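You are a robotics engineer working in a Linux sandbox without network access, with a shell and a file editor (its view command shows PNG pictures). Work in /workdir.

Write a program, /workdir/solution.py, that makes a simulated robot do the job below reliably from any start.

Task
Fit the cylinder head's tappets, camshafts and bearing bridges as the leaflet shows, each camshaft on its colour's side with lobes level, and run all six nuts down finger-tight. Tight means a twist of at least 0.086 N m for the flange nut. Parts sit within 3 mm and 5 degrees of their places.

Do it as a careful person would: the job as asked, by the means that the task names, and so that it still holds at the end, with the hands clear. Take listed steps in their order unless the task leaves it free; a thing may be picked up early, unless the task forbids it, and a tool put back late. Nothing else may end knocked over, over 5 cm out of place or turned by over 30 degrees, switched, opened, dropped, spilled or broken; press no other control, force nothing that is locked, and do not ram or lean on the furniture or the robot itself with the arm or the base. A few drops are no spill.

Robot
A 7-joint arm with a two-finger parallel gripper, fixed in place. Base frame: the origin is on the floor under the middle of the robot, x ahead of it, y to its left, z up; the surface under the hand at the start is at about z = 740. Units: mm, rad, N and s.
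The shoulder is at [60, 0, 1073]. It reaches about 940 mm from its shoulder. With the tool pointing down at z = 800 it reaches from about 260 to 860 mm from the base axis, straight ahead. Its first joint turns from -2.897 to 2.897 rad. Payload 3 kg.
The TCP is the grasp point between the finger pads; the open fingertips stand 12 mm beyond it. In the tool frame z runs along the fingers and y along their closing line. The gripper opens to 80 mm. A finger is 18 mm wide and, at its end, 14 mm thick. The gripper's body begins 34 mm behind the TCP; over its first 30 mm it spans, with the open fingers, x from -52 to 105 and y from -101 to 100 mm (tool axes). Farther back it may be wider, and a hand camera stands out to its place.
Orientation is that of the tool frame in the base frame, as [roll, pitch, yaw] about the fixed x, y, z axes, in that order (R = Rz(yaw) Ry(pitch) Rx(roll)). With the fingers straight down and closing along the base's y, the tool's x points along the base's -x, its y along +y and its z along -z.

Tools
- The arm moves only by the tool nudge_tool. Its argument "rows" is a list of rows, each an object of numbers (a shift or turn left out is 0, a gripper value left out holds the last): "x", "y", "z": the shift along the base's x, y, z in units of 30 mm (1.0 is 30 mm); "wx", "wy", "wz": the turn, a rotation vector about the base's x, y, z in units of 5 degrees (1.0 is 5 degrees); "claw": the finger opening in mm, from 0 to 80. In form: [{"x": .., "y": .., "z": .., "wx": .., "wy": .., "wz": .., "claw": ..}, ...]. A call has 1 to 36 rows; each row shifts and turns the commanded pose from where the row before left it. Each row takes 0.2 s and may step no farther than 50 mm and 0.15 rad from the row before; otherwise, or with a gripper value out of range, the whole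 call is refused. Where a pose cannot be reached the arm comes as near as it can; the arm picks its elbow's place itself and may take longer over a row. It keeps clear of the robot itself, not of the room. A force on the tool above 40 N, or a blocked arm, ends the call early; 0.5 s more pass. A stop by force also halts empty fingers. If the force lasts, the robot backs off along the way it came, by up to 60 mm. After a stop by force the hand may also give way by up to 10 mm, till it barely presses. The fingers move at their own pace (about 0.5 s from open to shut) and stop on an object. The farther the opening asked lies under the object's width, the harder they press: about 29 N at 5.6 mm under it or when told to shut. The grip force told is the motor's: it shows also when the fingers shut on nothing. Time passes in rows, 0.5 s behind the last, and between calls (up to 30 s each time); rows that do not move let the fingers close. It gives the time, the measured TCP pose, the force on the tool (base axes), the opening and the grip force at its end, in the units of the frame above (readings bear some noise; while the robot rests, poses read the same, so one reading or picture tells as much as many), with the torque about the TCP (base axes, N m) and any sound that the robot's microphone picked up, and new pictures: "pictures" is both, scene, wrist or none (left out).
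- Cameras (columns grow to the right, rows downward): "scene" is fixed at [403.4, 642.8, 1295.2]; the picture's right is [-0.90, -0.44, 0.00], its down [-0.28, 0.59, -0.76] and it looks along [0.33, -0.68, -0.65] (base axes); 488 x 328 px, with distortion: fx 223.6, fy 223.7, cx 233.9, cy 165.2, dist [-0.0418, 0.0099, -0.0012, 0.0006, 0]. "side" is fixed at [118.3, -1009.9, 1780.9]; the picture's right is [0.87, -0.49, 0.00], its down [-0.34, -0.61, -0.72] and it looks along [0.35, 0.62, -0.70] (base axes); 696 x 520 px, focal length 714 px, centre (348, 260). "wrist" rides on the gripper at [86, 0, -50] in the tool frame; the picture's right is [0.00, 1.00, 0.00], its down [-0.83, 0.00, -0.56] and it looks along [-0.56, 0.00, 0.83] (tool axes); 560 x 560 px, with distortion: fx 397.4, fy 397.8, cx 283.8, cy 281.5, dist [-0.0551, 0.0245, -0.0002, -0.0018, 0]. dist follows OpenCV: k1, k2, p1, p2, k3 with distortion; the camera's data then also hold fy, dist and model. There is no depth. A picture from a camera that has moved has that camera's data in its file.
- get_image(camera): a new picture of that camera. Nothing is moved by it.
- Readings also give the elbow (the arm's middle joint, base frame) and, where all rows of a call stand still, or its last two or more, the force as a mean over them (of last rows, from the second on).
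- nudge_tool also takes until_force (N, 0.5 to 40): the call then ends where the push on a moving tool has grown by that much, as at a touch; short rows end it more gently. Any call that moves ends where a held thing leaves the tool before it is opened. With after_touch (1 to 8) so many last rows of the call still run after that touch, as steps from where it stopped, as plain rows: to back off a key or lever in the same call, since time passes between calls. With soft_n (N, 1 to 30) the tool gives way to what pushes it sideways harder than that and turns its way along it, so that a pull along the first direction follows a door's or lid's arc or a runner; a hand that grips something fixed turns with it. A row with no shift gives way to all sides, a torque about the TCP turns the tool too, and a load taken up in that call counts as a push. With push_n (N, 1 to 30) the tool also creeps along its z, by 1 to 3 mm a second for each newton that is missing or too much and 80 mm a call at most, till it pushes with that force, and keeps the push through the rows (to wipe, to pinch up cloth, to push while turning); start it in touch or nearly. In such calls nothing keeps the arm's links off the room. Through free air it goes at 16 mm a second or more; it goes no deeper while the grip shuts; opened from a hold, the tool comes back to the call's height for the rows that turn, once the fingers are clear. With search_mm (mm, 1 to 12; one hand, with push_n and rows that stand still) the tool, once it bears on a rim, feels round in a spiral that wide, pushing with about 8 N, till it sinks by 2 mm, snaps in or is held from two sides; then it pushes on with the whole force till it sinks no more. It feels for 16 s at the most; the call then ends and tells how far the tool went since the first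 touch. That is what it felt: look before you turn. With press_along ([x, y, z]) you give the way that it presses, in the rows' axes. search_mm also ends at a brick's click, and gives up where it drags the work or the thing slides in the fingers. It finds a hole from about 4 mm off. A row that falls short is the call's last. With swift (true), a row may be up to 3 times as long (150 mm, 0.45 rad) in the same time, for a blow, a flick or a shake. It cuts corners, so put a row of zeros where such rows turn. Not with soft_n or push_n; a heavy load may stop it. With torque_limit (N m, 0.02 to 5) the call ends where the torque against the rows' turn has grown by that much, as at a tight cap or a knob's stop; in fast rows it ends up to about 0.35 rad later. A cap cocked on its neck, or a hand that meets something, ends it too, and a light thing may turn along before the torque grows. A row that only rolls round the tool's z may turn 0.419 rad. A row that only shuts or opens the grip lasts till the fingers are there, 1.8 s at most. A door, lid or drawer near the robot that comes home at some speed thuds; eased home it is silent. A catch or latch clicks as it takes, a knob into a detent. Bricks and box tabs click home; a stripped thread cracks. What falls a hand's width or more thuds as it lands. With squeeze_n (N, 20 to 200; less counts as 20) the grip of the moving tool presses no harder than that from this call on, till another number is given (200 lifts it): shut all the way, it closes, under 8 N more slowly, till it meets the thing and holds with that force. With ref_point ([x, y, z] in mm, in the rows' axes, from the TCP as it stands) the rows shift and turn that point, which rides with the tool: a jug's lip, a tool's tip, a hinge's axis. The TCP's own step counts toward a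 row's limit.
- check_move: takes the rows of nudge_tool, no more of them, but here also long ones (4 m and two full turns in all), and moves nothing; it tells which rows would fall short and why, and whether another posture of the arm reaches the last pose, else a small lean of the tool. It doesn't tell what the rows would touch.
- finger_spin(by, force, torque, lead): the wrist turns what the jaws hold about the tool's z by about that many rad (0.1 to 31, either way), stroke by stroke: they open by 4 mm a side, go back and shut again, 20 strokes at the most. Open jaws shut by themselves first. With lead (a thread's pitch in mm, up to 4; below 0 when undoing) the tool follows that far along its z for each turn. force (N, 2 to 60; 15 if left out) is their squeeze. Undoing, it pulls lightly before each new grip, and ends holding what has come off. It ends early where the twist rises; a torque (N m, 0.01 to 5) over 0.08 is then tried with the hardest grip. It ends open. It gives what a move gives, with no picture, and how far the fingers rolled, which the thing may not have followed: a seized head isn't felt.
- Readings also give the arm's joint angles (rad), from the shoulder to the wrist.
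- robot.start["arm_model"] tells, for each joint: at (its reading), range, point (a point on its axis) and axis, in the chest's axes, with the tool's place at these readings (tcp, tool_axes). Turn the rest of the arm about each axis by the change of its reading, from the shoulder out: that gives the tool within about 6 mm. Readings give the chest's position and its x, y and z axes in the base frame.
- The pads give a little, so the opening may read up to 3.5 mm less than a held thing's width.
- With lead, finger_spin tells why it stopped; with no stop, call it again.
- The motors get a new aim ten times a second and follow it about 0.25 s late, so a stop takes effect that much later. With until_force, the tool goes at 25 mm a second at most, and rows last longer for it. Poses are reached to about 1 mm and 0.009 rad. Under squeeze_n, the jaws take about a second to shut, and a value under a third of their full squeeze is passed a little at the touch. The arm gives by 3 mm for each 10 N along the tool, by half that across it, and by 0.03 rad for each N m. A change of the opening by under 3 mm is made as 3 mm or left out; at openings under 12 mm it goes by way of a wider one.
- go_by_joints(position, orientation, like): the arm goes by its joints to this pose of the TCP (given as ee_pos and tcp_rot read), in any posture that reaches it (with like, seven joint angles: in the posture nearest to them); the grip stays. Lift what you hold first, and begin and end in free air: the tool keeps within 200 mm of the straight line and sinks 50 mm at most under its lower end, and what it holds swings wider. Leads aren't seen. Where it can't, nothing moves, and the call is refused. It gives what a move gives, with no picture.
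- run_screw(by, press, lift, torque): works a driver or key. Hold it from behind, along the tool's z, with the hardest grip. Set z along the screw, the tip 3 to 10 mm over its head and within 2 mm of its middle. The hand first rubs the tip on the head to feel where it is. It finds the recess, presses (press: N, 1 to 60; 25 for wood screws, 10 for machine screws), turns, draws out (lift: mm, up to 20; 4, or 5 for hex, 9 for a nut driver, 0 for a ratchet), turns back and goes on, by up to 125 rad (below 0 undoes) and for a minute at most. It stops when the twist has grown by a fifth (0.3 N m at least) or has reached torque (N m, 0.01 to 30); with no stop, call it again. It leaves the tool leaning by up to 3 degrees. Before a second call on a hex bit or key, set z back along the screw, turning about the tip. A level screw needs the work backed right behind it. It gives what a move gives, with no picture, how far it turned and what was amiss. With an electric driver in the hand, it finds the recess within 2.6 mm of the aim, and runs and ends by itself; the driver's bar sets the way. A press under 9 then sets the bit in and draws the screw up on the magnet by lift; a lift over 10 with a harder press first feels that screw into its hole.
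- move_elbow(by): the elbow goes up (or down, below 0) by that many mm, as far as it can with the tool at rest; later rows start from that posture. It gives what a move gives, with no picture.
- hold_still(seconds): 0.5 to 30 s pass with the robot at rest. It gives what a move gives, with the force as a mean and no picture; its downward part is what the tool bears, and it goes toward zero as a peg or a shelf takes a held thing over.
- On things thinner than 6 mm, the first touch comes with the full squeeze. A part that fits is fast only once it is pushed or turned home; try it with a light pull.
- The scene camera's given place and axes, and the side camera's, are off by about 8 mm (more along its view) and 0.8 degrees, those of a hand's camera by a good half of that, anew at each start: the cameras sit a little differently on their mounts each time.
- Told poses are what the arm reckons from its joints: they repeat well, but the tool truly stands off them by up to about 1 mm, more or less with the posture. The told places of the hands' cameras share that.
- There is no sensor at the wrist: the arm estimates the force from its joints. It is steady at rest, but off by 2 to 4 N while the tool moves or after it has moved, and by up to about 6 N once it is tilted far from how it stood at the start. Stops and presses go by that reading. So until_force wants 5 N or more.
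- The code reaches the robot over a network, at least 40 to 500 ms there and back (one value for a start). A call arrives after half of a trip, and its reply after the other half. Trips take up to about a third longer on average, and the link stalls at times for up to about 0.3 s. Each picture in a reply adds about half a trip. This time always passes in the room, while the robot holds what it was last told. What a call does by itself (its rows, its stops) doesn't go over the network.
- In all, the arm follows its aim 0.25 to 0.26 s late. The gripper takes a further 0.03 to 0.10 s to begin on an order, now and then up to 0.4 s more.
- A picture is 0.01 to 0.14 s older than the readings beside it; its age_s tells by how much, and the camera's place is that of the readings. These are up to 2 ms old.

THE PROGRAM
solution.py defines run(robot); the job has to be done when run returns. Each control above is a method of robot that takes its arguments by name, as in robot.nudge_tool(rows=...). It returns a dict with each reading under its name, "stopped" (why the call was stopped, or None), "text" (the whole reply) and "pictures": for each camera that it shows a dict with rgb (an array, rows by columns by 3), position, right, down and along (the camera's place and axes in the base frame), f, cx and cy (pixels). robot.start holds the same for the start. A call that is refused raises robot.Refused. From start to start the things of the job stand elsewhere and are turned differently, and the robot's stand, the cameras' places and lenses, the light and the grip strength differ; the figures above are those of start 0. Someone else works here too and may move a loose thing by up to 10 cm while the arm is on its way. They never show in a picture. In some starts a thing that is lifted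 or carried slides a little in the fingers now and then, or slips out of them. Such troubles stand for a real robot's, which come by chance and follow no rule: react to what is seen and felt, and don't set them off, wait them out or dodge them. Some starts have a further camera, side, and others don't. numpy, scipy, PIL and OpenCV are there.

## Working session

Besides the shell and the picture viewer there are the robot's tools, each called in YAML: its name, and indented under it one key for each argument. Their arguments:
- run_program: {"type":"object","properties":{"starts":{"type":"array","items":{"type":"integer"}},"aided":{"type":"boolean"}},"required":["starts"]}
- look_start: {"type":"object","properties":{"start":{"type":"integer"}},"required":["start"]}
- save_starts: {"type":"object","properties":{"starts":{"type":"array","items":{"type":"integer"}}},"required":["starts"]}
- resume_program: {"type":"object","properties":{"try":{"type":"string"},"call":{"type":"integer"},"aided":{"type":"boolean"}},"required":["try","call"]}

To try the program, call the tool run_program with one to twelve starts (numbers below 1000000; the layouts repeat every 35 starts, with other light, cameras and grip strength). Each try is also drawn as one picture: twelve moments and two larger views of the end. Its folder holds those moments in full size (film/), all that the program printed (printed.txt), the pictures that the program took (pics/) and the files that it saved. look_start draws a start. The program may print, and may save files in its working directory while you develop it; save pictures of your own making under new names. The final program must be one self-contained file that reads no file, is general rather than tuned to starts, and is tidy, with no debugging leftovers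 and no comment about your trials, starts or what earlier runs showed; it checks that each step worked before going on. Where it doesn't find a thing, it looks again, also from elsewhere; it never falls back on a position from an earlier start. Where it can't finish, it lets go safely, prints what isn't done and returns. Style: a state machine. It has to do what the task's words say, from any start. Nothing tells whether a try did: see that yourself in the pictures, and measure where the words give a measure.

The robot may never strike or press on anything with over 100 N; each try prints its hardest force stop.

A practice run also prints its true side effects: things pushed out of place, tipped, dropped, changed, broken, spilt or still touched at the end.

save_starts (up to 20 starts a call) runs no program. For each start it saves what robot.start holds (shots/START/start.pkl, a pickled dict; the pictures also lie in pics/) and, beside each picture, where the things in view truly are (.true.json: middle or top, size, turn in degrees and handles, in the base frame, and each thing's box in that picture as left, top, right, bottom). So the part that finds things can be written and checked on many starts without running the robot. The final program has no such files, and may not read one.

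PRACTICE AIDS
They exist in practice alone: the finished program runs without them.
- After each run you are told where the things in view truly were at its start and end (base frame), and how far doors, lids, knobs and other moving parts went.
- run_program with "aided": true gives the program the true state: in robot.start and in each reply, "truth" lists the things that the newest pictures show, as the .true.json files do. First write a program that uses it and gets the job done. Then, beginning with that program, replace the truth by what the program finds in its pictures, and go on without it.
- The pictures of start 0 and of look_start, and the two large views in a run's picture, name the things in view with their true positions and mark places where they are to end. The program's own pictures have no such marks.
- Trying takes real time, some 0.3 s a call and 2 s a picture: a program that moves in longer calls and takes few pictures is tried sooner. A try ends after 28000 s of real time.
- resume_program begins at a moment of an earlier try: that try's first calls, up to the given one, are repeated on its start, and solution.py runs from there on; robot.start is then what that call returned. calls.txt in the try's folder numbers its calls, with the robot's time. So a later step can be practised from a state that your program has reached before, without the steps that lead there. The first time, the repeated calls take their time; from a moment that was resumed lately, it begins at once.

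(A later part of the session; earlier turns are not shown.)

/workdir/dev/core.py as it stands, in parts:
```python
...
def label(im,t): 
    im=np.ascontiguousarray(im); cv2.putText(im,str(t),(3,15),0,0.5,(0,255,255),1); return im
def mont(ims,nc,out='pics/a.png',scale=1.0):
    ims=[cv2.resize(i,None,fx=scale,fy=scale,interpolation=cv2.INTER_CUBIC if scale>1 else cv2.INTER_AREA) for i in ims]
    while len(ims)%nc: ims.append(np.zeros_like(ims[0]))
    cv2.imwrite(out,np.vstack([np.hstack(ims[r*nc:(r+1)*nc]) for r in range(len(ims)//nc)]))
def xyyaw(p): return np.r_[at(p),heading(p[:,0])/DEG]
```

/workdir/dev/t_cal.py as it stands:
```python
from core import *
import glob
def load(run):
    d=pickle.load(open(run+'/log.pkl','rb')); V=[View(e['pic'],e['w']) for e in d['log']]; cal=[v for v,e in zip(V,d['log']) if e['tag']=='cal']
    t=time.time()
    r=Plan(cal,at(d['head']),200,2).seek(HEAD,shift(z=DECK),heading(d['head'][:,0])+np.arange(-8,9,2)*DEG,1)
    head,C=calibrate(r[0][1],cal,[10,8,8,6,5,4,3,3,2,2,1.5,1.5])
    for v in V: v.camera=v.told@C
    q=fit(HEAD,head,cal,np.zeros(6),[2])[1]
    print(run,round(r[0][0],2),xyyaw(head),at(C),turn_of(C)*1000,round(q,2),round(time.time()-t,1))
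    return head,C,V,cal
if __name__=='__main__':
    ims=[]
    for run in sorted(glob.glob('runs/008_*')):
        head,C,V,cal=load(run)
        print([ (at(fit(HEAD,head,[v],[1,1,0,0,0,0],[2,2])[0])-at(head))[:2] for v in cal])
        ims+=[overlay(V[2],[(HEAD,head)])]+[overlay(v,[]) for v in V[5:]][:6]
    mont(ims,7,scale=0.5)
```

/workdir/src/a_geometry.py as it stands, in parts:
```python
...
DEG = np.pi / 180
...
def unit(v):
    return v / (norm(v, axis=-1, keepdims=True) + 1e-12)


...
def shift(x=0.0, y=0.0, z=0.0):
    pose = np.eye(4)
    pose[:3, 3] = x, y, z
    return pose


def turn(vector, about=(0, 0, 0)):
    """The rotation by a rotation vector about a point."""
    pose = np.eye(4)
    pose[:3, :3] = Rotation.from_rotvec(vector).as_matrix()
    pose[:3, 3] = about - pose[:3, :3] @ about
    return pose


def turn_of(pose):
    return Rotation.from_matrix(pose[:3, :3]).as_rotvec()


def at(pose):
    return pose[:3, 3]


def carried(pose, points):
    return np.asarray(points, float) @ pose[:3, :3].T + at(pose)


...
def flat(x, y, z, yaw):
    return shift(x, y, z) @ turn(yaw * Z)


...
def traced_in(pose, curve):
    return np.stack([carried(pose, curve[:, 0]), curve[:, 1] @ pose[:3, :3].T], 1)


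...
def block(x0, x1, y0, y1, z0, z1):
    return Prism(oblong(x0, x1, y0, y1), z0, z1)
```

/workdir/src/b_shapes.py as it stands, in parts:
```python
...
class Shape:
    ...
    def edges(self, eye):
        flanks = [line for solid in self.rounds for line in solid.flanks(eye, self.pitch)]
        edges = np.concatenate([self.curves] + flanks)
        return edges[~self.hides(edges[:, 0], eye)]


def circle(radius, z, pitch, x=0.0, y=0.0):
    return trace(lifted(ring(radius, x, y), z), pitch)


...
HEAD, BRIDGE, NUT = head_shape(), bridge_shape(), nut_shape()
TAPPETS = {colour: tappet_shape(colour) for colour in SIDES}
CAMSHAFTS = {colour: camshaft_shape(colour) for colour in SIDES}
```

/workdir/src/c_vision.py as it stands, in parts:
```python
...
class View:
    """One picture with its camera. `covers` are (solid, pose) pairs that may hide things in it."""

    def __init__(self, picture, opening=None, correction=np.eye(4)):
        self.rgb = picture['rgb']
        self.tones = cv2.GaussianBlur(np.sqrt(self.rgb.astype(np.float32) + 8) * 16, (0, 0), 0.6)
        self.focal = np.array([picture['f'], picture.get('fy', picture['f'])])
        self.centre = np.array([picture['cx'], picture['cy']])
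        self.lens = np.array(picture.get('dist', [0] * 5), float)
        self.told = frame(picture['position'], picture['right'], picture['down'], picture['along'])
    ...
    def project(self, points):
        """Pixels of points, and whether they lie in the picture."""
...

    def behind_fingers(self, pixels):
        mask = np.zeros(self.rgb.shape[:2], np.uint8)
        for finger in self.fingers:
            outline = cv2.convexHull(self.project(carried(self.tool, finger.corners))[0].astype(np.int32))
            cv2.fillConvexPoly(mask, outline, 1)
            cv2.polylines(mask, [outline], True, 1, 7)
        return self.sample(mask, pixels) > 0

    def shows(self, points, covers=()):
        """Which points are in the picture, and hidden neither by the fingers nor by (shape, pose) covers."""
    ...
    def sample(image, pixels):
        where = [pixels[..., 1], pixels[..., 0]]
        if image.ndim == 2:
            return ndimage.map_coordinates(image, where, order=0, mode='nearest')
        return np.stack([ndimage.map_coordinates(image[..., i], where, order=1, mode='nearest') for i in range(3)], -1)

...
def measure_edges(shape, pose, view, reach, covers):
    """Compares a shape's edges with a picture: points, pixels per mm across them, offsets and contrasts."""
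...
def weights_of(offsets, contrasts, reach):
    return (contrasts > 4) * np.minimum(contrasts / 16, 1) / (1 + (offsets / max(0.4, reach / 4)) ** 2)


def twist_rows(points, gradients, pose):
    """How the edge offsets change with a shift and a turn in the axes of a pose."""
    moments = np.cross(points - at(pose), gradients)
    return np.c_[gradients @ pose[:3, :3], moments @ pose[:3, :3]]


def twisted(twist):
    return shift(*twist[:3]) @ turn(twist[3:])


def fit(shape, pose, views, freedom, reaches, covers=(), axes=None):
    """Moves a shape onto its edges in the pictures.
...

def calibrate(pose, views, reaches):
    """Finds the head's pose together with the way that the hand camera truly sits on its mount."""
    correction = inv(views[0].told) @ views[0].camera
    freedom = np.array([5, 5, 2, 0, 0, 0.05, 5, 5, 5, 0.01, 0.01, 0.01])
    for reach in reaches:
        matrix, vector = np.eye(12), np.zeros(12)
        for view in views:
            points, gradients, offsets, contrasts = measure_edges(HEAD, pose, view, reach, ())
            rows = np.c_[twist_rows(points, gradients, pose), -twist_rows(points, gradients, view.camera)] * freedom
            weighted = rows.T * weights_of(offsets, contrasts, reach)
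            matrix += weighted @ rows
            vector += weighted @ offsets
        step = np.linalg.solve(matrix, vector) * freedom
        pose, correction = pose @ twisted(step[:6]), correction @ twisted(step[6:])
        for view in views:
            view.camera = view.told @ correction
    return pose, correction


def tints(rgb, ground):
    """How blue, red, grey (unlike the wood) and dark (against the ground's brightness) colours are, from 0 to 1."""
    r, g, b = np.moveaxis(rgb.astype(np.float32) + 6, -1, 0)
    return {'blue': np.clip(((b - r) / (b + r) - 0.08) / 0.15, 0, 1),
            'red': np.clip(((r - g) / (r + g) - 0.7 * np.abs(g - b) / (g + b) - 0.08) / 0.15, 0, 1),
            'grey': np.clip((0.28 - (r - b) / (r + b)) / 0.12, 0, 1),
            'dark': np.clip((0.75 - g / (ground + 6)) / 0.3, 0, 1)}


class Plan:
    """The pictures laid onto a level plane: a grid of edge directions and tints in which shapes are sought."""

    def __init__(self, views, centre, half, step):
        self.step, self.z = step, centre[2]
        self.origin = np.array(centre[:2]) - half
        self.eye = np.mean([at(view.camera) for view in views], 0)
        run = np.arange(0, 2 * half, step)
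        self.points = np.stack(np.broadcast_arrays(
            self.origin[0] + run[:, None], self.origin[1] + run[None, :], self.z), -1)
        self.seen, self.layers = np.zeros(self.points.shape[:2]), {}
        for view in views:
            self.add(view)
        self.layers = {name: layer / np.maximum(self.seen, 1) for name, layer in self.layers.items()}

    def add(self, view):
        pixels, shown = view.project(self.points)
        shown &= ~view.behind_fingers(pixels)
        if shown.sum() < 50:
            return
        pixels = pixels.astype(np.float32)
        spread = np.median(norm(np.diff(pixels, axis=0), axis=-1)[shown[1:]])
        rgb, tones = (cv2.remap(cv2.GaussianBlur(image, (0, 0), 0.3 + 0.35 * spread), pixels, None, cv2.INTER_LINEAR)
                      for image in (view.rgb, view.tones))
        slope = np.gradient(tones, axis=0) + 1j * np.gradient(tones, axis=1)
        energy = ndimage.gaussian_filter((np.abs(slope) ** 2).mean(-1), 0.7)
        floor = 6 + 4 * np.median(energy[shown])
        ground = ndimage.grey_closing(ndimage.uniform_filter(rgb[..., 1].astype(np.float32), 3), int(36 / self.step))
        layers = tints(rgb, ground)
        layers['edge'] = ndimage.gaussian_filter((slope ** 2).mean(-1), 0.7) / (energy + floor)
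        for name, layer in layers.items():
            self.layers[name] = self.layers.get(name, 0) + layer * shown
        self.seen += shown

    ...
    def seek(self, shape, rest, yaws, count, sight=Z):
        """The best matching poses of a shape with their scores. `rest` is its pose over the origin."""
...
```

View /workdir/pics/a.png

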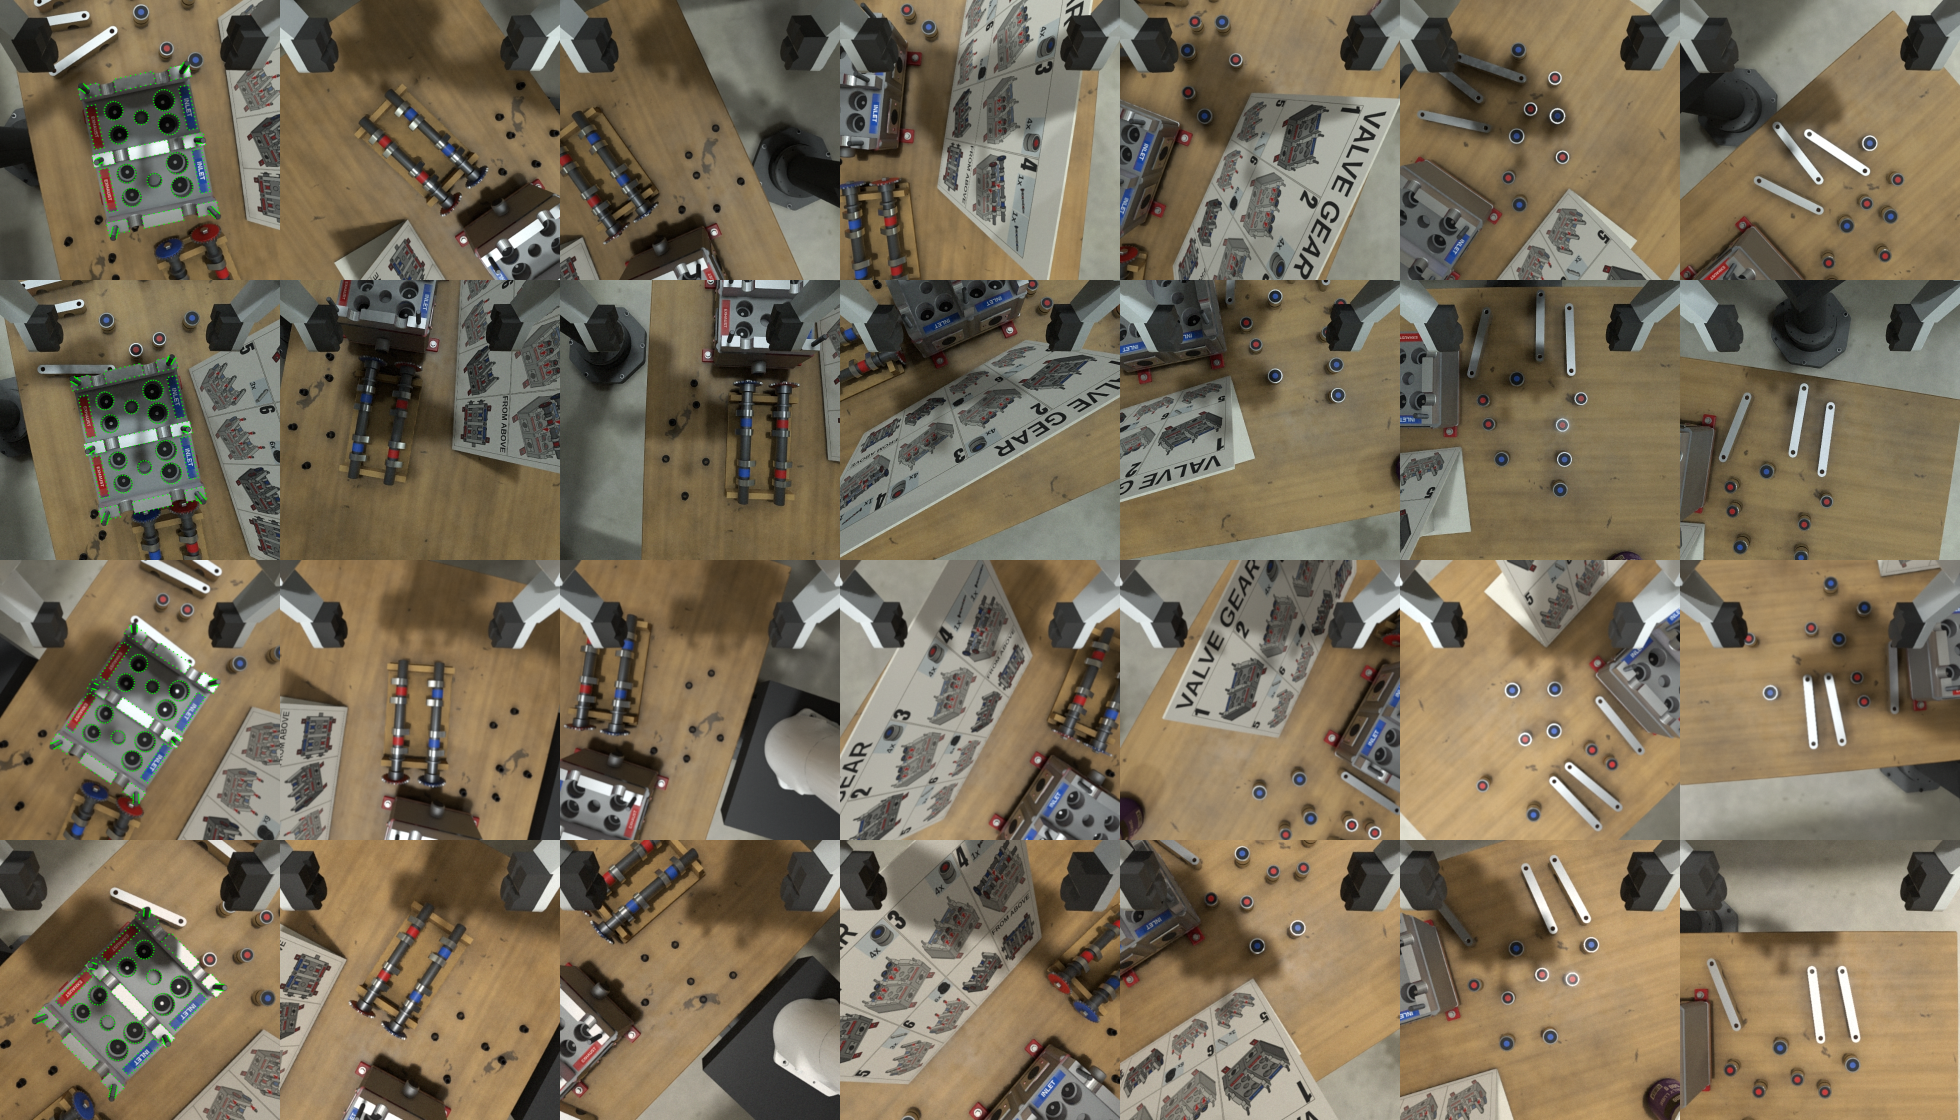

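```bash
cd /workdir; python3 - <<'E'
import re
s=open('src/c_vision.py').read()
s=s.replace('''    """One picture with its camera. `covers` are (solid, pose) pairs that may hide things in it."""''','''    """One picture with its camera; for the hand's camera also the tool's pose and the fingers."""''')
s=s.replace('''    def behind_fingers(self, pixels):
        mask = np.zeros(self.rgb.shape[:2], np.uint8)
        for finger in self.fingers:
            outline = cv2.convexHull(self.project(carried(self.tool, finger.corners))[0].astype(np.int32))
''','''    def behind_fingers(self, pixels, blinds=()):
        """Which pixels show the fingers, or the convex bodies whose corners are given as blinds."""
        mask = np.zeros(self.rgb.shape[:2], np.uint8)
        for corners in [carried(self.tool, finger.corners) for finger in self.fingers] + list(blinds):
            outline = cv2.convexHull(self.project(corners)[0].astype(np.int32))
''')
s=s.replace('def __init__(self, views, centre, half, step):','def __init__(self, views, centre, half, step, blinds=()):').replace('            self.add(view)\n','            self.add(view, blinds)\n').replace('def add(self, view):','def add(self, view, blinds):').replace('''        shown &= ~view.behind_fingers(pixels)
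        if shown.sum() < 50''','''        shown &= ~view.behind_fingers(pixels, blinds)
        if shown.sum() < 50''')
s+='''def carve(views, head):
    """The other tall things on the bench, as a list of (outline, height): what no picture shows the wood through."""
    cell, levels = 6, np.arange(5, 310, 25)
    grid = np.moveaxis(np.mgrid[-750:750:cell, 130:520:cell], 0, -1)
    points = carried(head, np.stack(np.broadcast_arrays(grid[..., :1], grid[..., 1:], levels - 100.0), -1))
    solid, seen = np.ones(points.shape[:3], bool), np.zeros(points.shape[:2], bool)
    warmths = []
    for view in views:
        r, g, b = np.moveaxis(cv2.GaussianBlur(view.rgb, (0, 0), 1.5).astype(np.float32) + 3, -1, 0)
        warmths.append((r - b) / (r + b) * (r < 1.7 * g))
    wood = np.percentile(warmths, 70)
    for view, warmth in zip(views, warmths):
        pixels, shown = view.project(points)
        shown &= ~view.behind_fingers(pixels)
        bare = cv2.morphologyEx((warmth > 0.72 * wood).astype(np.uint8), cv2.MORPH_OPEN, np.ones((13, 13)))
        solid &= ~(shown & (view.sample(bare, pixels) > 0))
        seen |= shown[..., 0]
    footprint = ndimage.binary_opening(solid[..., 0] & seen, np.ones((9, 9)))
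    return points, footprint, solid


'''
open('src/c_vision.py','w').write(s)
E
cat > dev/t_det.py <<'E'
from t_cal import *
H,TR=pickle.load(open('dev/lay.pkl','rb'))
ims=[]
for run in sorted(glob.glob('runs/008_*')):
    head,C,V,cal=load(run); s=int(run.split('start')[1])%35; sv=[V[i] for i in (5,6,9,10)]; t=time.time()
    pts,fp,solid=carve(cal+sv,head); h=(solid*np.arange(1,14)).max(2)*fp; ims.append(cv2.applyColorMap((h.T[::-1]*19).astype(np.uint8),cv2.COLORMAP_JET)); print('carve',time.time()-t)
    blind=[carried(head,block(-110,110,-88,88,-100,26).corners)]; z0=at(head)[2]-100
    for shapes,zc,zp,step,yaws,n,us in ((list(TAPPETS.values()),13,26,1.5,[0],6,(-280,)),([BRIDGE],11,22,2,np.arange(0,180,3)*DEG,5,(-280,)),([NUT],6,10,1.2,np.arange(0,60,20)*DEG,9,(280,)),(list(CAMSHAFTS.values()),41.7,44,2,np.arange(0,360,4)*DEG,2,(280,))):
        t=time.time(); pl=Plan(sv,carried(head,[us[0],0,zp-100]),330,step,blind)
        for sh in shapes:
            out=[]
            for sc,p in pl.seek(sh,shift(z=z0+zc),np.array(yaws),n):
                p2,q=fit(sh,p,sv,[3,3,0,0,0,0 if 'tappet' in sh.name else 0.1],[4,3,2,2],[(HEAD,head)])
                c=carried(p2,[-12,0,0]) if 'cam' in sh.name else at(p2)
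                d=min(norm((c-t['centre'])[:2]) for t in TR[s] if t['name'].split()[-1] in sh.name)
                out.append(f'{sc:.2f}/{q:.2f}/{d:.1f}')
            print('  ',sh.name,' '.join(out),round(time.time()-t,1))
mont(ims,2,scale=3)
E
python3 dev/t_det.py
```

```text
runs/008_start0 1.07 [ 574.61 -100.2   840.45  -89.56] [-0.32  0.88  6.04] [7.46 8.24 0.24] 0.69 1.0
carve 0.29709649085998535
   blue tappet 1.59/0.75/1.6 1.59/0.54/1.6 1.58/0.50/0.9 1.55/0.69/0.2 1.16/0.44/2.4 1.15/0.35/1.2 0.4
   red tappet 1.60/0.55/2.1 1.60/0.54/1.2 1.58/0.52/0.9 1.53/0.62/0.3 1.26/0.33/1.2 1.26/0.29/1.0 0.5
   bridge 1.56/0.62/1.4 1.56/0.66/1.0 1.50/0.72/1.1 1.27/0.37/14.3 1.25/0.38/15.9 1.0
   nut 1.37/0.50/1.8 1.37/0.43/48.0 1.35/0.49/2.7 1.34/0.51/76.4 1.34/0.52/111.1 1.32/0.42/1.4 1.03/0.25/155.9 0.99/0.33/117.2 0.98/0.36/315.6 0.6
   blue camshaft 0.73/0.35/1.1 0.43/0.16/99.6 2.3
   red camshaft 0.79/0.26/1.7 0.43/0.22/101.6 4.6
runs/008_start10 0.94 [619.33 336.61 838.92 -44.3 ] [-4.12 -5.84 -4.84] [-10.35  10.02 -19.21] 0.64 0.9
carve 0.2649691104888916
   blue tappet 1.57/0.75/1.7 1.55/0.47/2.0 1.53/0.41/1.8 1.51/0.41/3.0 1.11/0.36/0.4 1.09/0.21/1.9 0.4
   red tappet 1.56/0.53/1.7 1.50/0.43/2.9 1.50/0.54/3.5 1.49/0.61/2.5 1.25/0.28/2.5 1.23/0.40/2.2 0.5
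   bridge 1.53/0.35/0.8 1.51/0.28/1.9 1.50/0.53/3.4 1.24/0.19/14.9 1.24/0.19/16.4 1.2
   nut 1.39/0.61/99.2 1.32/0.53/64.5 1.26/0.37/2.1 1.22/0.32/89.3 1.18/0.28/2.6 1.18/0.45/552.6 1.16/0.55/3.7 1.05/0.35/483.8 1.04/0.38/409.4 0.6
   blue camshaft 0.81/0.54/1.7 0.39/0.33/101.5 2.5
   red camshaft 0.87/0.43/2.3 0.43/0.33/102.6 4.7
runs/008_start19 0.86 [425.29 250.33 839.99 -90.37] [ 0.74  2.59 -7.35] [-5.7  -6.21  7.06] 0.58 0.8
carve 0.2634568214416504
   blue tappet 1.56/0.41/2.5 1.56/0.25/1.6 1.56/0.44/1.6 1.55/0.41/1.5 1.11/0.26/1.1 1.05/0.35/3.6 0.3
   red tappet 1.57/0.37/1.3 1.54/0.40/2.5 1.50/0.32/0.7 1.50/0.38/0.8 1.25/0.30/1.8 1.24/0.35/2.4 0.5
   bridge 1.55/0.44/0.7 1.51/0.42/0.8 1.50/0.48/0.8 1.27/0.31/16.0 1.26/0.30/15.6 1.1
   nut 1.38/0.41/55.3 1.37/0.40/2.0 1.34/0.43/1.3 1.32/0.36/65.9 1.25/0.42/0.6 1.24/0.36/75.8 1.14/0.23/217.4 1.05/0.28/449.7 0.99/0.25/228.7 0.5
   blue camshaft 0.71/0.42/2.4 0.39/0.15/124.6 2.4
   red camshaft 0.76/0.41/2.3 0.41/0.15/99.0 4.6
runs/008_start31 0.95 [424.77 350.92 839.24 -89.06] [-3.73  2.94 13.6 ] [  4.67   4.48 -19.7 ] 0.61 0.8
carve 0.28514838218688965
   blue tappet 1.58/0.68/1.1 1.56/0.39/1.9 1.56/0.79/2.1 1.52/0.29/1.2 1.12/0.37/1.6 1.09/0.29/2.5 0.4
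   red tappet 1.51/0.58/2.9 1.49/0.49/1.1 1.48/0.59/3.4 1.48/0.34/2.4 1.28/0.35/1.1 1.25/0.35/2.0 0.5
   bridge 1.53/0.38/1.2 1.49/0.26/1.9 1.39/0.55/2.8 1.24/0.17/17.4 1.24/0.16/16.7 1.2
   nut 1.35/0.46/97.4 1.31/0.38/47.1 1.30/0.29/2.5 1.29/0.25/0.5 1.26/0.25/69.8 1.18/0.36/1.3 1.03/0.19/183.5 1.00/0.24/179.1 0.99/0.28/151.8 0.6
   blue camshaft 0.73/0.49/5.2 0.39/0.14/104.1 2.4
   red camshaft 0.75/0.58/2.8 0.41/0.23/103.3 4.6
```

View /workdir/pics/a.png

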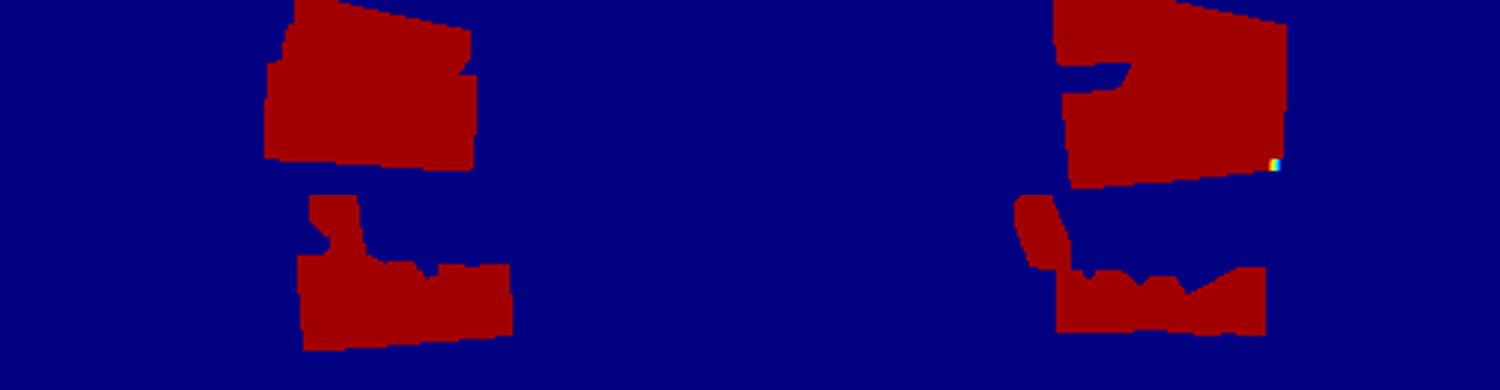

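```bash
cd /workdir; cat > dev/t_det2.py <<'E'
from t_cal import *
H,TR=pickle.load(open('dev/lay.pkl','rb'))
for run in sorted(glob.glob('runs/008_*'))[1::2]:
    head,C,V,cal=load(run); s=int(run.split('start')[1])%35; z0=at(head)[2]-100
    for i,v in enumerate(V):
        out=[]
        for t in TR[s]:
            if 'tappet' in t['name']:
                sh=TAPPETS['blue' if 'wide' in t['name'] else 'red']; p=shift(*t['centre'][:2],z0+13)
                if not v.shows(at(p)[None]+[0,0,13],[(HEAD,head)])[0]: continue
                p2,q=fit(sh,p,[v],[3,3,0,0,0,0],[4,3,3,2,2],[(HEAD,head)]); out.append(np.r_[(at(p2)-at(p))[:2],q])
        hq=fit(HEAD,head,[v],[2,2,2,0,0,0],[4,3,2,2])
        if out: print(i,len(out),np.median(out,0),np.std(out,0),'head',at(hq[0])-at(head),round(hq[1],2),'cam',at(v.camera),v.camera[:3,0])
E
python3 dev/t_det2.py
```

```text
runs/008_start10 0.94 [619.33 336.61 838.92 -44.3 ] [-4.12 -5.84 -4.84] [-10.35  10.02 -19.21] 0.64 1.0
0 4 [-0.58 -0.71  0.85] [0.75 0.74 0.07] head [ 0.34 -0.24  0.33] 0.65 cam [ 616.63  354.77 1157.91] [ 0.55 -0.83  0.01]
1 3 [-3.28  0.74  0.93] [1.28 1.13 0.01] head [ 0.03  0.13 -0.11] 0.71 cam [ 726.76  322.85 1135.  ] [-0.2  -0.98 -0.  ]
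2 4 [-2.29 -0.27  0.82] [0.73 0.73 0.04] head [-0.46  0.04 -1.12] 0.73 cam [ 606.28  358.75 1158.85] [-0.84 -0.55  0.01]
3 4 [-0.95 -0.04  0.89] [0.7  0.98 0.04] head [ 0.3  -0.2  -0.13] 0.8 cam [ 519.55  285.38 1139.58] [-0.55  0.84 -0.  ]
4 4 [-1.6   0.32  0.84] [0.76 1.08 0.05] head [-0.18  0.09 -0.14] 0.66 cam [ 598.52  347.24 1158.8 ] [0.45 0.89 0.01]
7 2 [ 1.   -2.64  0.6 ] [0.65 1.28 0.29] head [ 0.62 -1.52  0.33] 0.39 cam [ 845.52  478.23 1182.01] [ 0.37 -0.93  0.01]
8 6 [ 0.91 -1.51  0.81] [1.18 0.69 0.05] head [ 0.99 -0.49  0.24] 0.2 cam [ 683.04  621.2  1183.41] [ 0.58 -0.82  0.01]
9 8 [-0.11  0.65  0.73] [1.14 0.88 0.07] head [ 2.49  0.76 -0.27] 0.69 cam [ 473.82  593.03 1182.93] [ 0.71 -0.7   0.01]
10 7 [-0.46  2.03  0.76] [1.01 1.01 0.18] head [0. 0. 0.] 0.0 cam [ 290.    475.85 1183.13] [ 0.81 -0.58  0.01]
runs/008_start31 0.95 [424.77 350.92 839.24 -89.06] [-3.73  2.94 13.6 ] [  4.67   4.48 -19.7 ] 0.61 1.0
0 3 [-1.5   0.76  0.31] [0.71 0.35 0.02] head [0.3  0.05 1.22] 0.61 cam [ 418.78  366.76 1143.15] [ 0.72 -0.69  0.  ]
1 3 [-1.65  0.89  0.26] [0.6  0.63 0.25] head [ 0.2  -0.06  0.29] 0.69 cam [ 525.19  367.67 1124.76] [ 0.02 -1.   -0.01]
2 4 [-0.75  0.25  0.24] [0.79 0.27 0.03] head [-0.03 -0.24  1.04] 0.65 cam [ 409.23  380.71 1142.03] [-0.69 -0.72  0.  ]
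3 6 [-0.44  0.02  0.28] [1.34 0.3  0.06] head [-0.02  0.09  0.07] 0.72 cam [ 357.51  294.43 1128.43] [-0.72  0.69 -0.01]
4 4 [ 0.21 -0.21  0.23] [0.34 0.19 0.05] head [-0.3   0.15  0.63] 0.61 cam [ 420.11  359.56 1143.36] [0.24 0.97 0.  ]
8 7 [-0.9  -1.11  0.3 ] [0.59 1.01 0.19] head [ 0.8   0.17 -0.32] 0.18 cam [ 671.23  500.35 1166.92] [-0.52 -0.86  0.01]
9 8 [ 0.18 -0.56  0.76] [1.3  1.01 0.09] head [ 0.34 -1.95  1.37] 0.22 cam [ 505.84  634.64 1167.71] [-0.28 -0.96  0.  ]
10 6 [-0.17  0.62  0.36] [0.82 0.91 0.2 ] head [0. 0. 0.] 0.0 cam [ 293.56  687.34 1168.03] [ 0.01 -1.   -0.  ]
```

```bash
cd /workdir; cat > dev/t_lens.py <<'E'
from t_cal import *
H,TR=pickle.load(open('dev/lay.pkl','rb'))
def bundle(head,V,tap,lens,perview=0):
    C=inv(V[0].told)@V[0].camera; f0=V[0].focal.copy(); l0=V[0].lens.copy(); c0=V[0].centre.copy(); L=np.zeros(4); E=[np.eye(4) for v in V]; Eg=np.zeros(6*len(V))
    n=16+2*len(tap)+1+6*len(V); tap=[[s,p.copy()] for s,p in tap]
    fr=np.r_[5,5,2,.003*lens[4],.003*lens[4],.05,5,5,5,.01,.01,.01,np.array([5,3,3,.02])*lens[:4],[3]*2*len(tap),1,np.tile([.5,.5,.5,.001,.001,.001],len(V))*perview]
    for reach in [4,4,3,3,3,2,2,2,1.5,1.5,1.5]:
        A=np.eye(n);b=np.zeros(n);res=[]
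        b[-6*len(V):]=-Eg*4; A[-6*len(V):,-6*len(V):]*=4
        for i,v in enumerate(V):
            for k,(sh,p) in enumerate([(HEAD,head)]+tap):
                P,G,off,c=measure_edges(sh,p,v,reach,[(HEAD,head)] if k else ())
                if len(P)<5: continue
                J=np.zeros((len(P),n)); tw=twist_rows(P,G,v.camera); J[:,6:12]=-tw; J[:,n-6*len(V)+6*i:][:,:6]=-tw
                if k==0: J[:,:6]=twist_rows(P,G,head)
                else: J[:,14+2*k:16+2*k]=G[:,:2]; J[:,16+2*len(tap)]=G[:,2]
                Gc=G@v.camera[:3,:3]; nr=unit(Gc[:,:2]); loc=carried(inv(v.camera),P); xy=loc[:,:2]/loc[:,2:]
                J[:,12]=(nr*xy).sum(1); J[:,13:15]=nr; J[:,15]=(nr*xy).sum(1)*397*(xy**2).sum(1)
                J*=fr; w=weights_of(off,c,reach); A+=(J.T*w)@J; b+=(J.T*w)@off; res+=list(off[c>8])
        st=np.linalg.solve(A,b); Eg+=st[-6*len(V):]; st=st*fr
        head=head@twisted(st[:6]); C=C@twisted(st[6:12]); L+=st[12:16]
        for k,t in enumerate(tap): t[1]=shift(*st[16+2*k:18+2*k],st[16+2*len(tap)])@t[1]
        for i,v in enumerate(V):
            E[i]=E[i]@twisted(st[n-6*len(V)+6*i:][:6]); v.camera=v.told@C@E[i]; v.focal=f0+L[0]; v.centre=c0+L[1:3]; v.lens=l0+[L[3],0,0,0,0]
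    return head,C,L,tap,np.median(np.abs(res)),E
for run in sorted(glob.glob('runs/008_*')):
    s=int(run.split('start')[1])%35; T=[t for t in TR[s] if 'tappet' in t['name']]
    for lens,pv in (([0,0,0,0,0],0),([1,1,1,1,0],0),([1,1,1,1,1],1)):
        import io,contextlib
        with contextlib.redirect_stdout(io.StringIO()): head,C,V,cal=load(run)
        tap=[(TAPPETS['blue' if 'wide' in t['name'] else 'red'],shift(*t['centre'][:2],at(head)[2]-87)) for t in T]
        head,C,L,tap,r,E=bundle(head,V,tap,np.array(lens),pv); e=np.array([at(p)-t['centre'] for (_,p),t in zip(tap,T)])
        print(s,lens,'res',round(r,3),xyyaw(head),at(C),turn_of(C)*1000,'L',L*[1,1,1,100],'err',e.mean(0),e.std(0)[:2], 'pv',np.std([np.r_[at(x),turn_of(x)*1000] for x in E],0) if pv else '')
E
python3 dev/t_lens.py; python3 -c "
import pickle
for s in (0,10,19,31):
    p=pickle.load(open(f'runs/008_start{s}/log.pkl','rb'))['log'][0]['pic']; print({k:p[k] for k in ('f','fy','cx','cy','dist','age_s')})"
```

```text
0 [0, 0, 0, 0, 0] res 0.304 [ 574.59 -100.34  840.42  -89.95] [0.48 0.51 5.95] [6.28 5.33 6.77] L [0. 0. 0. 0.] err [-0.75 -0.49  0.09] [0.18 0.33] pv 
0 [1, 1, 1, 1, 0] res 0.294 [ 574.6  -100.32  840.44  -89.95] [-0.12  0.48  6.28] [6.14 3.27 6.68] L [-0.13 -1.62  0.02 -0.28] err [-0.9  -0.6   0.46] [0.16 0.33] pv 
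0 [1, 1, 1, 1, 1] res 0.257 [ 574.6  -100.31  840.64  -89.95] [0.3  0.67 6.86] [7.77 4.39 6.78] L [-1.21 -0.6  -0.46 -0.16] err [-0.76 -0.37  0.33] [0.19 0.31] pv [0.08 0.13 0.08 0.18 0.14 0.16]
10 [0, 0, 0, 0, 0] res 0.329 [619.22 336.44 839.01 -45.01] [-3.25 -5.77 -5.41] [-10.08   6.52  -7.25] L [0. 0. 0. 0.] err [ 0.24  0.8  -0.44] [0.27 0.23] pv 
10 [1, 1, 1, 1, 0] res 0.323 [619.22 336.45 838.96 -45.02] [-3.28 -5.27 -5.41] [-11.82   6.64  -7.11] L [ 0.16 -0.    1.34  0.01] err [ 0.32  0.87 -0.76] [0.26 0.24] pv 
10 [1, 1, 1, 1, 1] res 0.193 [619.14 336.44 838.64 -45.03] [-2.94 -5.67 -3.99] [-9.33  6.1  -6.93] L [-1.42  0.14 -0.16  0.07] err [ 0.45  0.78 -0.55] [0.25 0.24] pv [0.15 0.14 0.14 0.23 0.31 0.33]
19 [0, 0, 0, 0, 0] res 0.533 [425.23 250.25 839.99 -90.1 ] [ 0.45  3.11 -7.83] [-4.36 -4.71  1.79] L [0. 0. 0. 0.] err [ 0.34  0.16 -0.45] [0.23 0.39] pv 
19 [1, 1, 1, 1, 0] res 0.532 [425.21 250.24 840.03 -90.1 ] [ 0.83  2.59 -7.93] [-4.18 -2.14  1.97] L [ 0.6   1.54 -0.71 -0.54] err [ 0.34 -0.04  0.08] [0.18 0.43] pv 
19 [1, 1, 1, 1, 1] res 0.44 [425.08 250.08 839.8  -90.02] [ 0.59  2.85 -6.45] [-4.82 -4.55  0.87] L [-0.96 -0.   -0.04 -0.58] err [ 0.35  0.42 -0.55] [0.35 0.4 ] pv [0.18 0.22 0.17 0.45 0.31 0.27]
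31 [0, 0, 0, 0, 0] res 0.315 [424.59 350.88 840.11 -90.  ] [-1.93  2.12 13.24] [ 1.22 -3.14 -4.37] L [0. 0. 0. 0.] err [-0.48  0.93 -0.34] [0.27 0.31] pv 
31 [1, 1, 1, 1, 0] res 0.314 [424.57 350.89 840.   -90.  ] [-2.16  2.03 13.85] [ 1.09 -4.08 -4.37] L [-0.48 -0.69 -0.04 -0.14] err [-0.52  0.87 -0.18] [0.25 0.3 ] pv 
31 [1, 1, 1, 1, 1] res 0.329 [424.58 350.92 839.92 -90.  ] [-2.02  2.17 14.19] [ 0.42 -3.7  -4.36] L [-0.89 -0.28  0.48 -0.16] err [-0.36  0.99 -0.42] [0.3  0.31] pv [0.06 0.06 0.08 0.11 0.08 0.06]
{'f': 397.4, 'fy': 397.8, 'cx': 283.8, 'cy': 281.5, 'dist': array([-0.0551,  0.0245, -0.0002, -0.0018,  0.    ]), 'age_s': 0.031}
{'f': 397.4, 'fy': 397.8, 'cx': 283.8, 'cy': 281.5, 'dist': array([-0.0551,  0.0245, -0.0002, -0.0018,  0.    ]), 'age_s': 0.051}
{'f': 397.4, 'fy': 397.8, 'cx': 283.8, 'cy': 281.5, 'dist': array([-0.0551,  0.0245, -0.0002, -0.0018,  0.    ]), 'age_s': 0.124}
{'f': 397.4, 'fy': 397.8, 'cx': 283.8, 'cy': 281.5, 'dist': array([-0.0551,  0.0245, -0.0002, -0.0018,  0.    ]), 'age_s': 0.024}
```

```bash
cd /workdir; python3 - <<'E'
s=open('src/c_vision.py').read()
a=s.index('def calibrate('); b=s.index('def tints(')
s=s[:a]+'''def calibrate(head, marks, views, reaches):
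    """Finds the head's pose and the way that the hand camera truly sits on its mount.

    `marks` are (shape, pose) of round things on the bench that serve as further landmarks.
    """
    correction = inv(views[0].told) @ views[0].camera
    poses = [head] + [pose for _, pose in marks]
    freedom = np.r_[5, 5, 5, 0.01, 0.01, 0.01, 5, 5, 2, 0, 0, 0.05, np.tile([3, 3, 0.3, 0, 0, 0], len(marks))]
    for reach in reaches:
        matrix, vector = np.eye(len(freedom)), np.zeros(len(freedom))
        for view in views:
            for i, shape in enumerate([HEAD] + [shape for shape, _ in marks]):
                covers = [(HEAD, poses[0])] if i else []
                points, gradients, offsets, contrasts = measure_edges(shape, poses[i], view, reach, covers)
                rows = np.zeros((len(points), len(freedom)))
                rows[:, :6] = -twist_rows(points, gradients, view.camera)
                rows[:, 6 * i + 6:6 * i + 12] = twist_rows(points, gradients, poses[i])
                rows *= freedom
                weighted = rows.T * weights_of(offsets, contrasts, reach)
                matrix += weighted @ rows
                vector += weighted @ offsets
        steps = (np.linalg.solve(matrix, vector) * freedom).reshape(-1, 6)
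        correction = correction @ twisted(steps[0])
        poses = [pose @ twisted(step) for pose, step in zip(poses, steps[1:])]
        for view in views:
            view.camera = view.told @ correction
    return poses[0], correction


'''+s[b:]
open('src/c_vision.py','w').write(s)
s=open('dev/t_cal.py').read()
s=s.replace("head,C=calibrate(r[0][1],cal,[10,8,8,6,5,4,3,3,2,2,1.5,1.5])\n    for v in V: v.camera=v.told@C","""head,C=calibrate(r[0][1],[],cal,[10,8,8,6,5,4,3,3])
    for v in V: v.camera=v.told@C
    sv=[V[i] for i in (5,6,9,10)]
    pl=Plan(sv,carried(head,[-280,0,-74]),330,1.5,[carried(head,block(-110,110,-88,88,-100,26).corners)])
    marks=[(sh,p) for sh in TAPPETS.values() for sc,p in pl.seek(sh,shift(z=at(head)[2]-87),[0],4)]
    head,C=calibrate(head,marks,cal+sv,[6,5,4,3,3,2,2,2,1.5])
    for v in V: v.camera=v.told@C""")
open('dev/t_cal.py','w').write(s)
E
cat >> dev/core.py <<'E'
def crop(view,items,P,half,size=300,gamma=0.7,draw=True):
    c=view.project(np.array(P,float))[0]; S=size/2/half; M=np.array([[-S,0,size/2+S*c[0]],[0,-S,size/2+S*c[1]]])
    im=cv2.warpAffine(np.ascontiguousarray(view.rgb[...,::-1]),M,(size,size),flags=cv2.INTER_CUBIC); im=(255*(im/255.)**gamma).astype(np.uint8)
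    for it in items if draw else []:
        shape,pose=it[:2]; covers=it[2] if len(it)>2 else ()
        e=traced_in(pose,shape.edges(carried(inv(pose),at(view.camera))))[:,0]; e=e[view.shows(e,covers)]
        for p in view.project(e)[0]: cv2.circle(im,tuple(int(v) for v in np.round((M[:,:2]@p+M[:,2])*16)),14,(0,255,0),-1,cv2.LINE_AA,4)
    return im
E
cat > dev/t_z.py <<'E'
from t_cal import *
H,TR=pickle.load(open('dev/lay.pkl','rb')); ims=[]
for run in sorted(glob.glob('runs/008_*')):
    head,C,V,cal=load(run); s=int(run.split('start')[1])%35; z0=at(head)[2]-100
    for name,sh,vi,half in (('wide',TAPPETS['blue'],9,24),('narrow',TAPPETS['red'],10,24),('nut',NUT,6,16),('bridge',BRIDGE,10,40),('blue',CAMSHAFTS['blue'],5,70)):
        for t in TR[s]:
            if name in t['name']:
                p=flat(*t['centre'][:2],z0+t['centre'][2]-740+(0.7 if name=='blue' else 0),t['yaw']*DEG)@shift(12 if name=='blue' else 0)
                if not V[vi].shows(at(p)[None],[(HEAD,head)])[0]: continue
                p,q=fit(sh,p,[V[vi]],[2,2,0,0,0,0.03],[3,2,2],[(HEAD,head)])
                ims.append(label(crop(V[vi],[(sh,p)],carried(p,[0,60,11]) if name=='bridge' else carried(p,[-50,0,0]) if name=='blue' else at(p),half),f'{s} {q:.2f}')); break
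    ims.append(label(crop(V[2],[(HEAD,head)],carried(head,[50,40,0]),70),s))
mont(ims,6)
E
python3 dev/t_z.py
```

```text
runs/008_start0 1.07 [ 574.59 -100.33  840.48  -89.97] [0.52 0.57 5.92] [6.42 5.12 7.23] 0.68 2.8
runs/008_start10 0.94 [619.2  336.46 839.02 -45.01] [-3.1  -5.6  -5.38] [-9.63  6.11 -7.51] 0.64 2.7
runs/008_start19 0.86 [425.25 250.25 840.18 -90.03] [ 0.39  3.17 -8.32] [-4.31 -4.52  0.6 ] 0.56 2.4
runs/008_start31 0.95 [424.95 350.98 839.57 -88.24] [-5.8   4.36 13.73] [  8.79  12.36 -32.8 ] 0.58 2.5
```

View /workdir/pics/a.png

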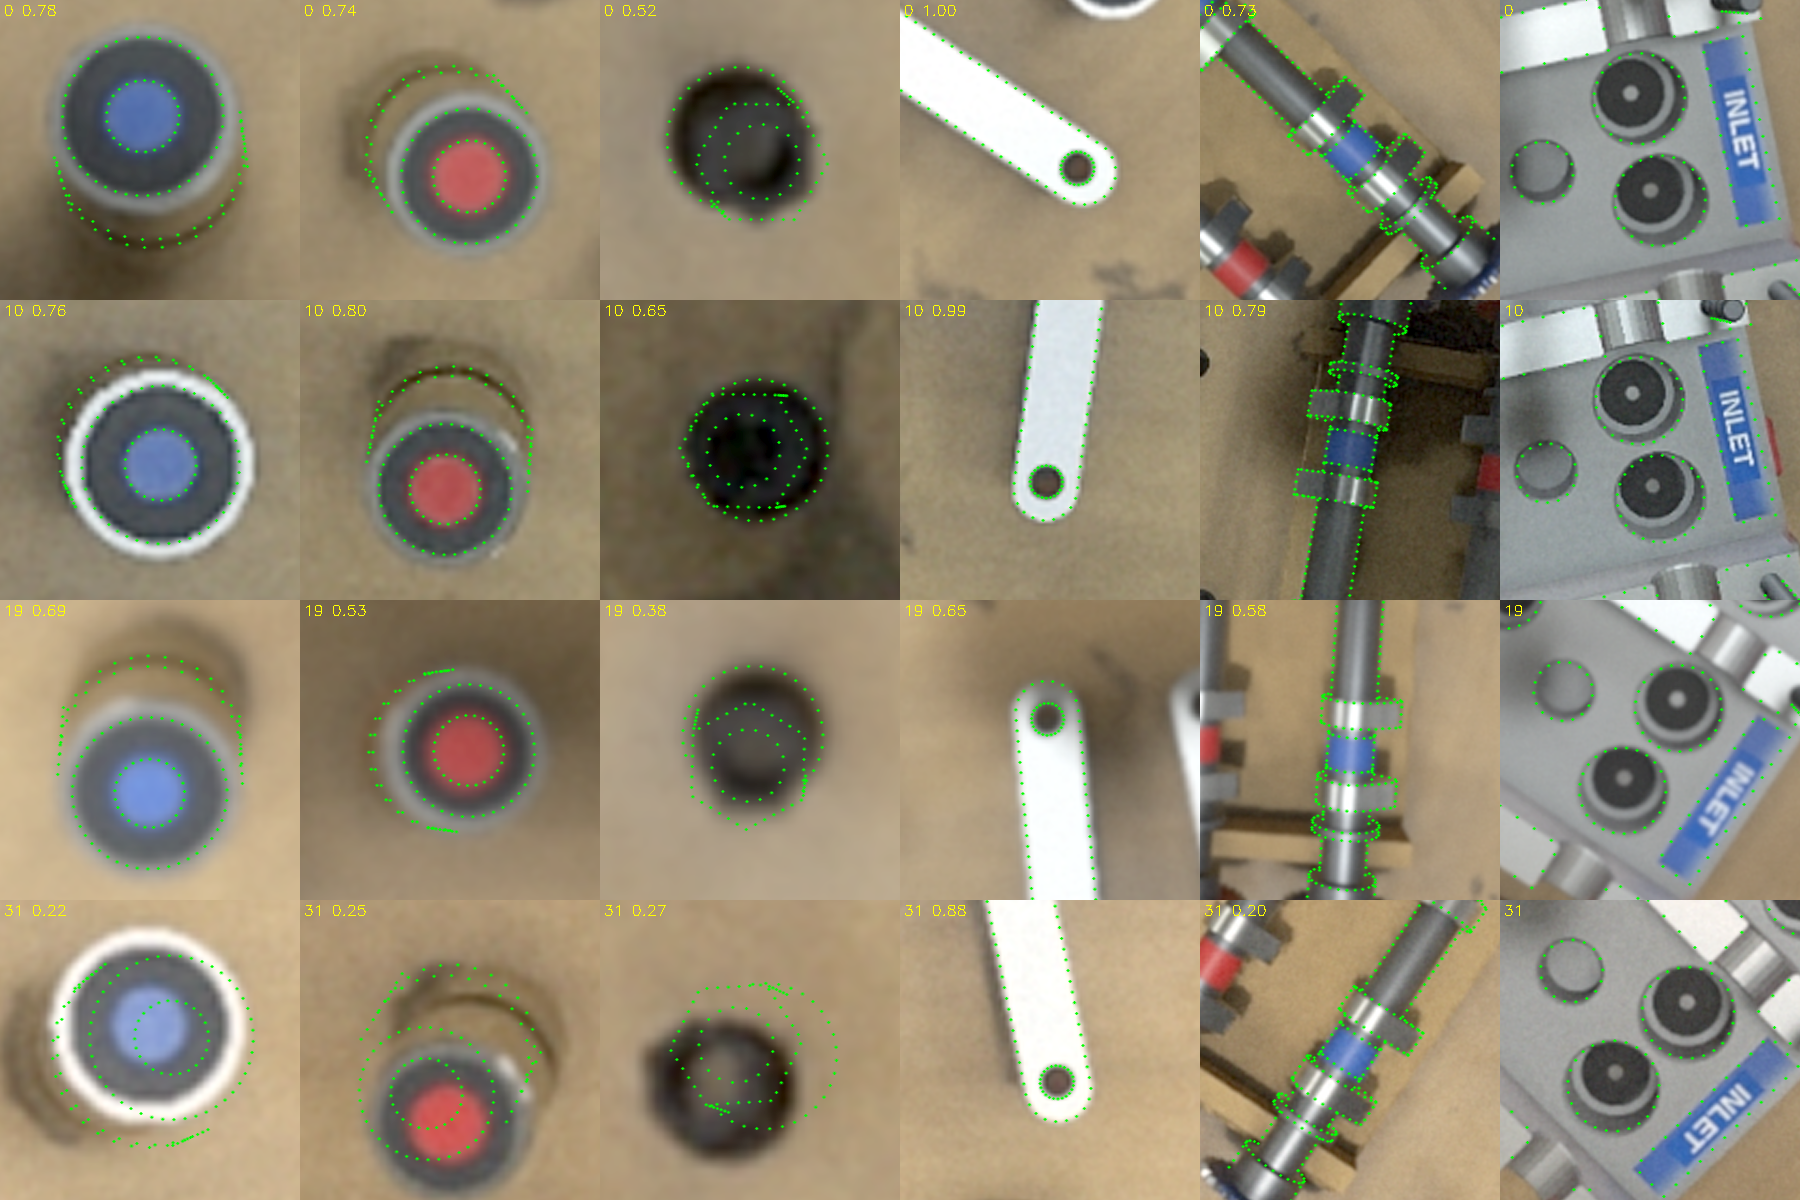

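```bash
cd /workdir; cat > dev/t_leaf.py <<'E'
from t_cal import *
ims=[]
for run in sorted(glob.glob('runs/008_*'))[:3]:
    head,C,V,cal=load(run); sv=[V[i] for i in (5,6,9,10)]
    pts,fp,solid=carve(cal+sv,head); loc=carried(inv(head),pts[...,0,:]); cols=np.where(fp.any(1))[0]; cols=cols[len(cols)//4:-len(cols)//4]
    front=np.array([loc[i,fp[i].argmax(),:2] for i in cols]); k=np.polyfit(front[:,0],front[:,1],1); best=[]
    def grid(d,lean,a,b):
        F=head@flat(0,k[1]+d,-100,np.arctan(k[0]))@turn(-lean*DEG*X); return carried(F,np.stack(np.broadcast_arrays(a[None],0,b[:,None]),-1))
    for d in range(-12,13,3):
        for lean in range(8,36,2):
            P=grid(d,lean,np.arange(-200,200,3.),np.arange(10,280,3.)); I=[]
            for v in V:
                px,sh=v.project(P); sh&=~v.behind_fingers(px); g=v.sample(v.tones,px)[...,1]; I.append((g-ndimage.gaussian_filter(g,3))*sh)
            I=np.array(I); best.append(((I.sum(0)**2).sum()/(I**2).sum(),d,lean))
    sc,d,lean=max(best); print(k,sc,d,lean)
    P=grid(d,lean,np.arange(-300,300,1.),np.arange(350,-20,-1.)); acc=0;n=0
    for v in V:
        px,sh=v.project(P); sh&=~v.behind_fingers(px); acc=acc+v.sample(v.rgb.astype(np.float32),px)*sh[...,None]; n=n+sh[...,None]
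    ims.append((acc/np.maximum(n,1))[...,::-1].astype(np.uint8))
mont(ims,3)
E
python3 dev/t_leaf.py
```

```text
runs/008_start0 1.07 [ 574.59 -100.33  840.48  -89.97] [0.52 0.57 5.92] [6.42 5.12 7.23] 0.68 2.4
[ -0.05 186.24] 3.741083 -9 32
runs/008_start10 0.94 [619.2  336.46 839.02 -45.01] [-3.1  -5.6  -5.38] [-9.63  6.11 -7.51] 0.64 2.4
[  0.11 146.22] 4.003759 -6 30
runs/008_start19 0.86 [425.25 250.25 840.18 -90.03] [ 0.39  3.17 -8.32] [-4.31 -4.52  0.6 ] 0.56 2.6
[  0.08 216.74] 3.8269763 -6 30
```

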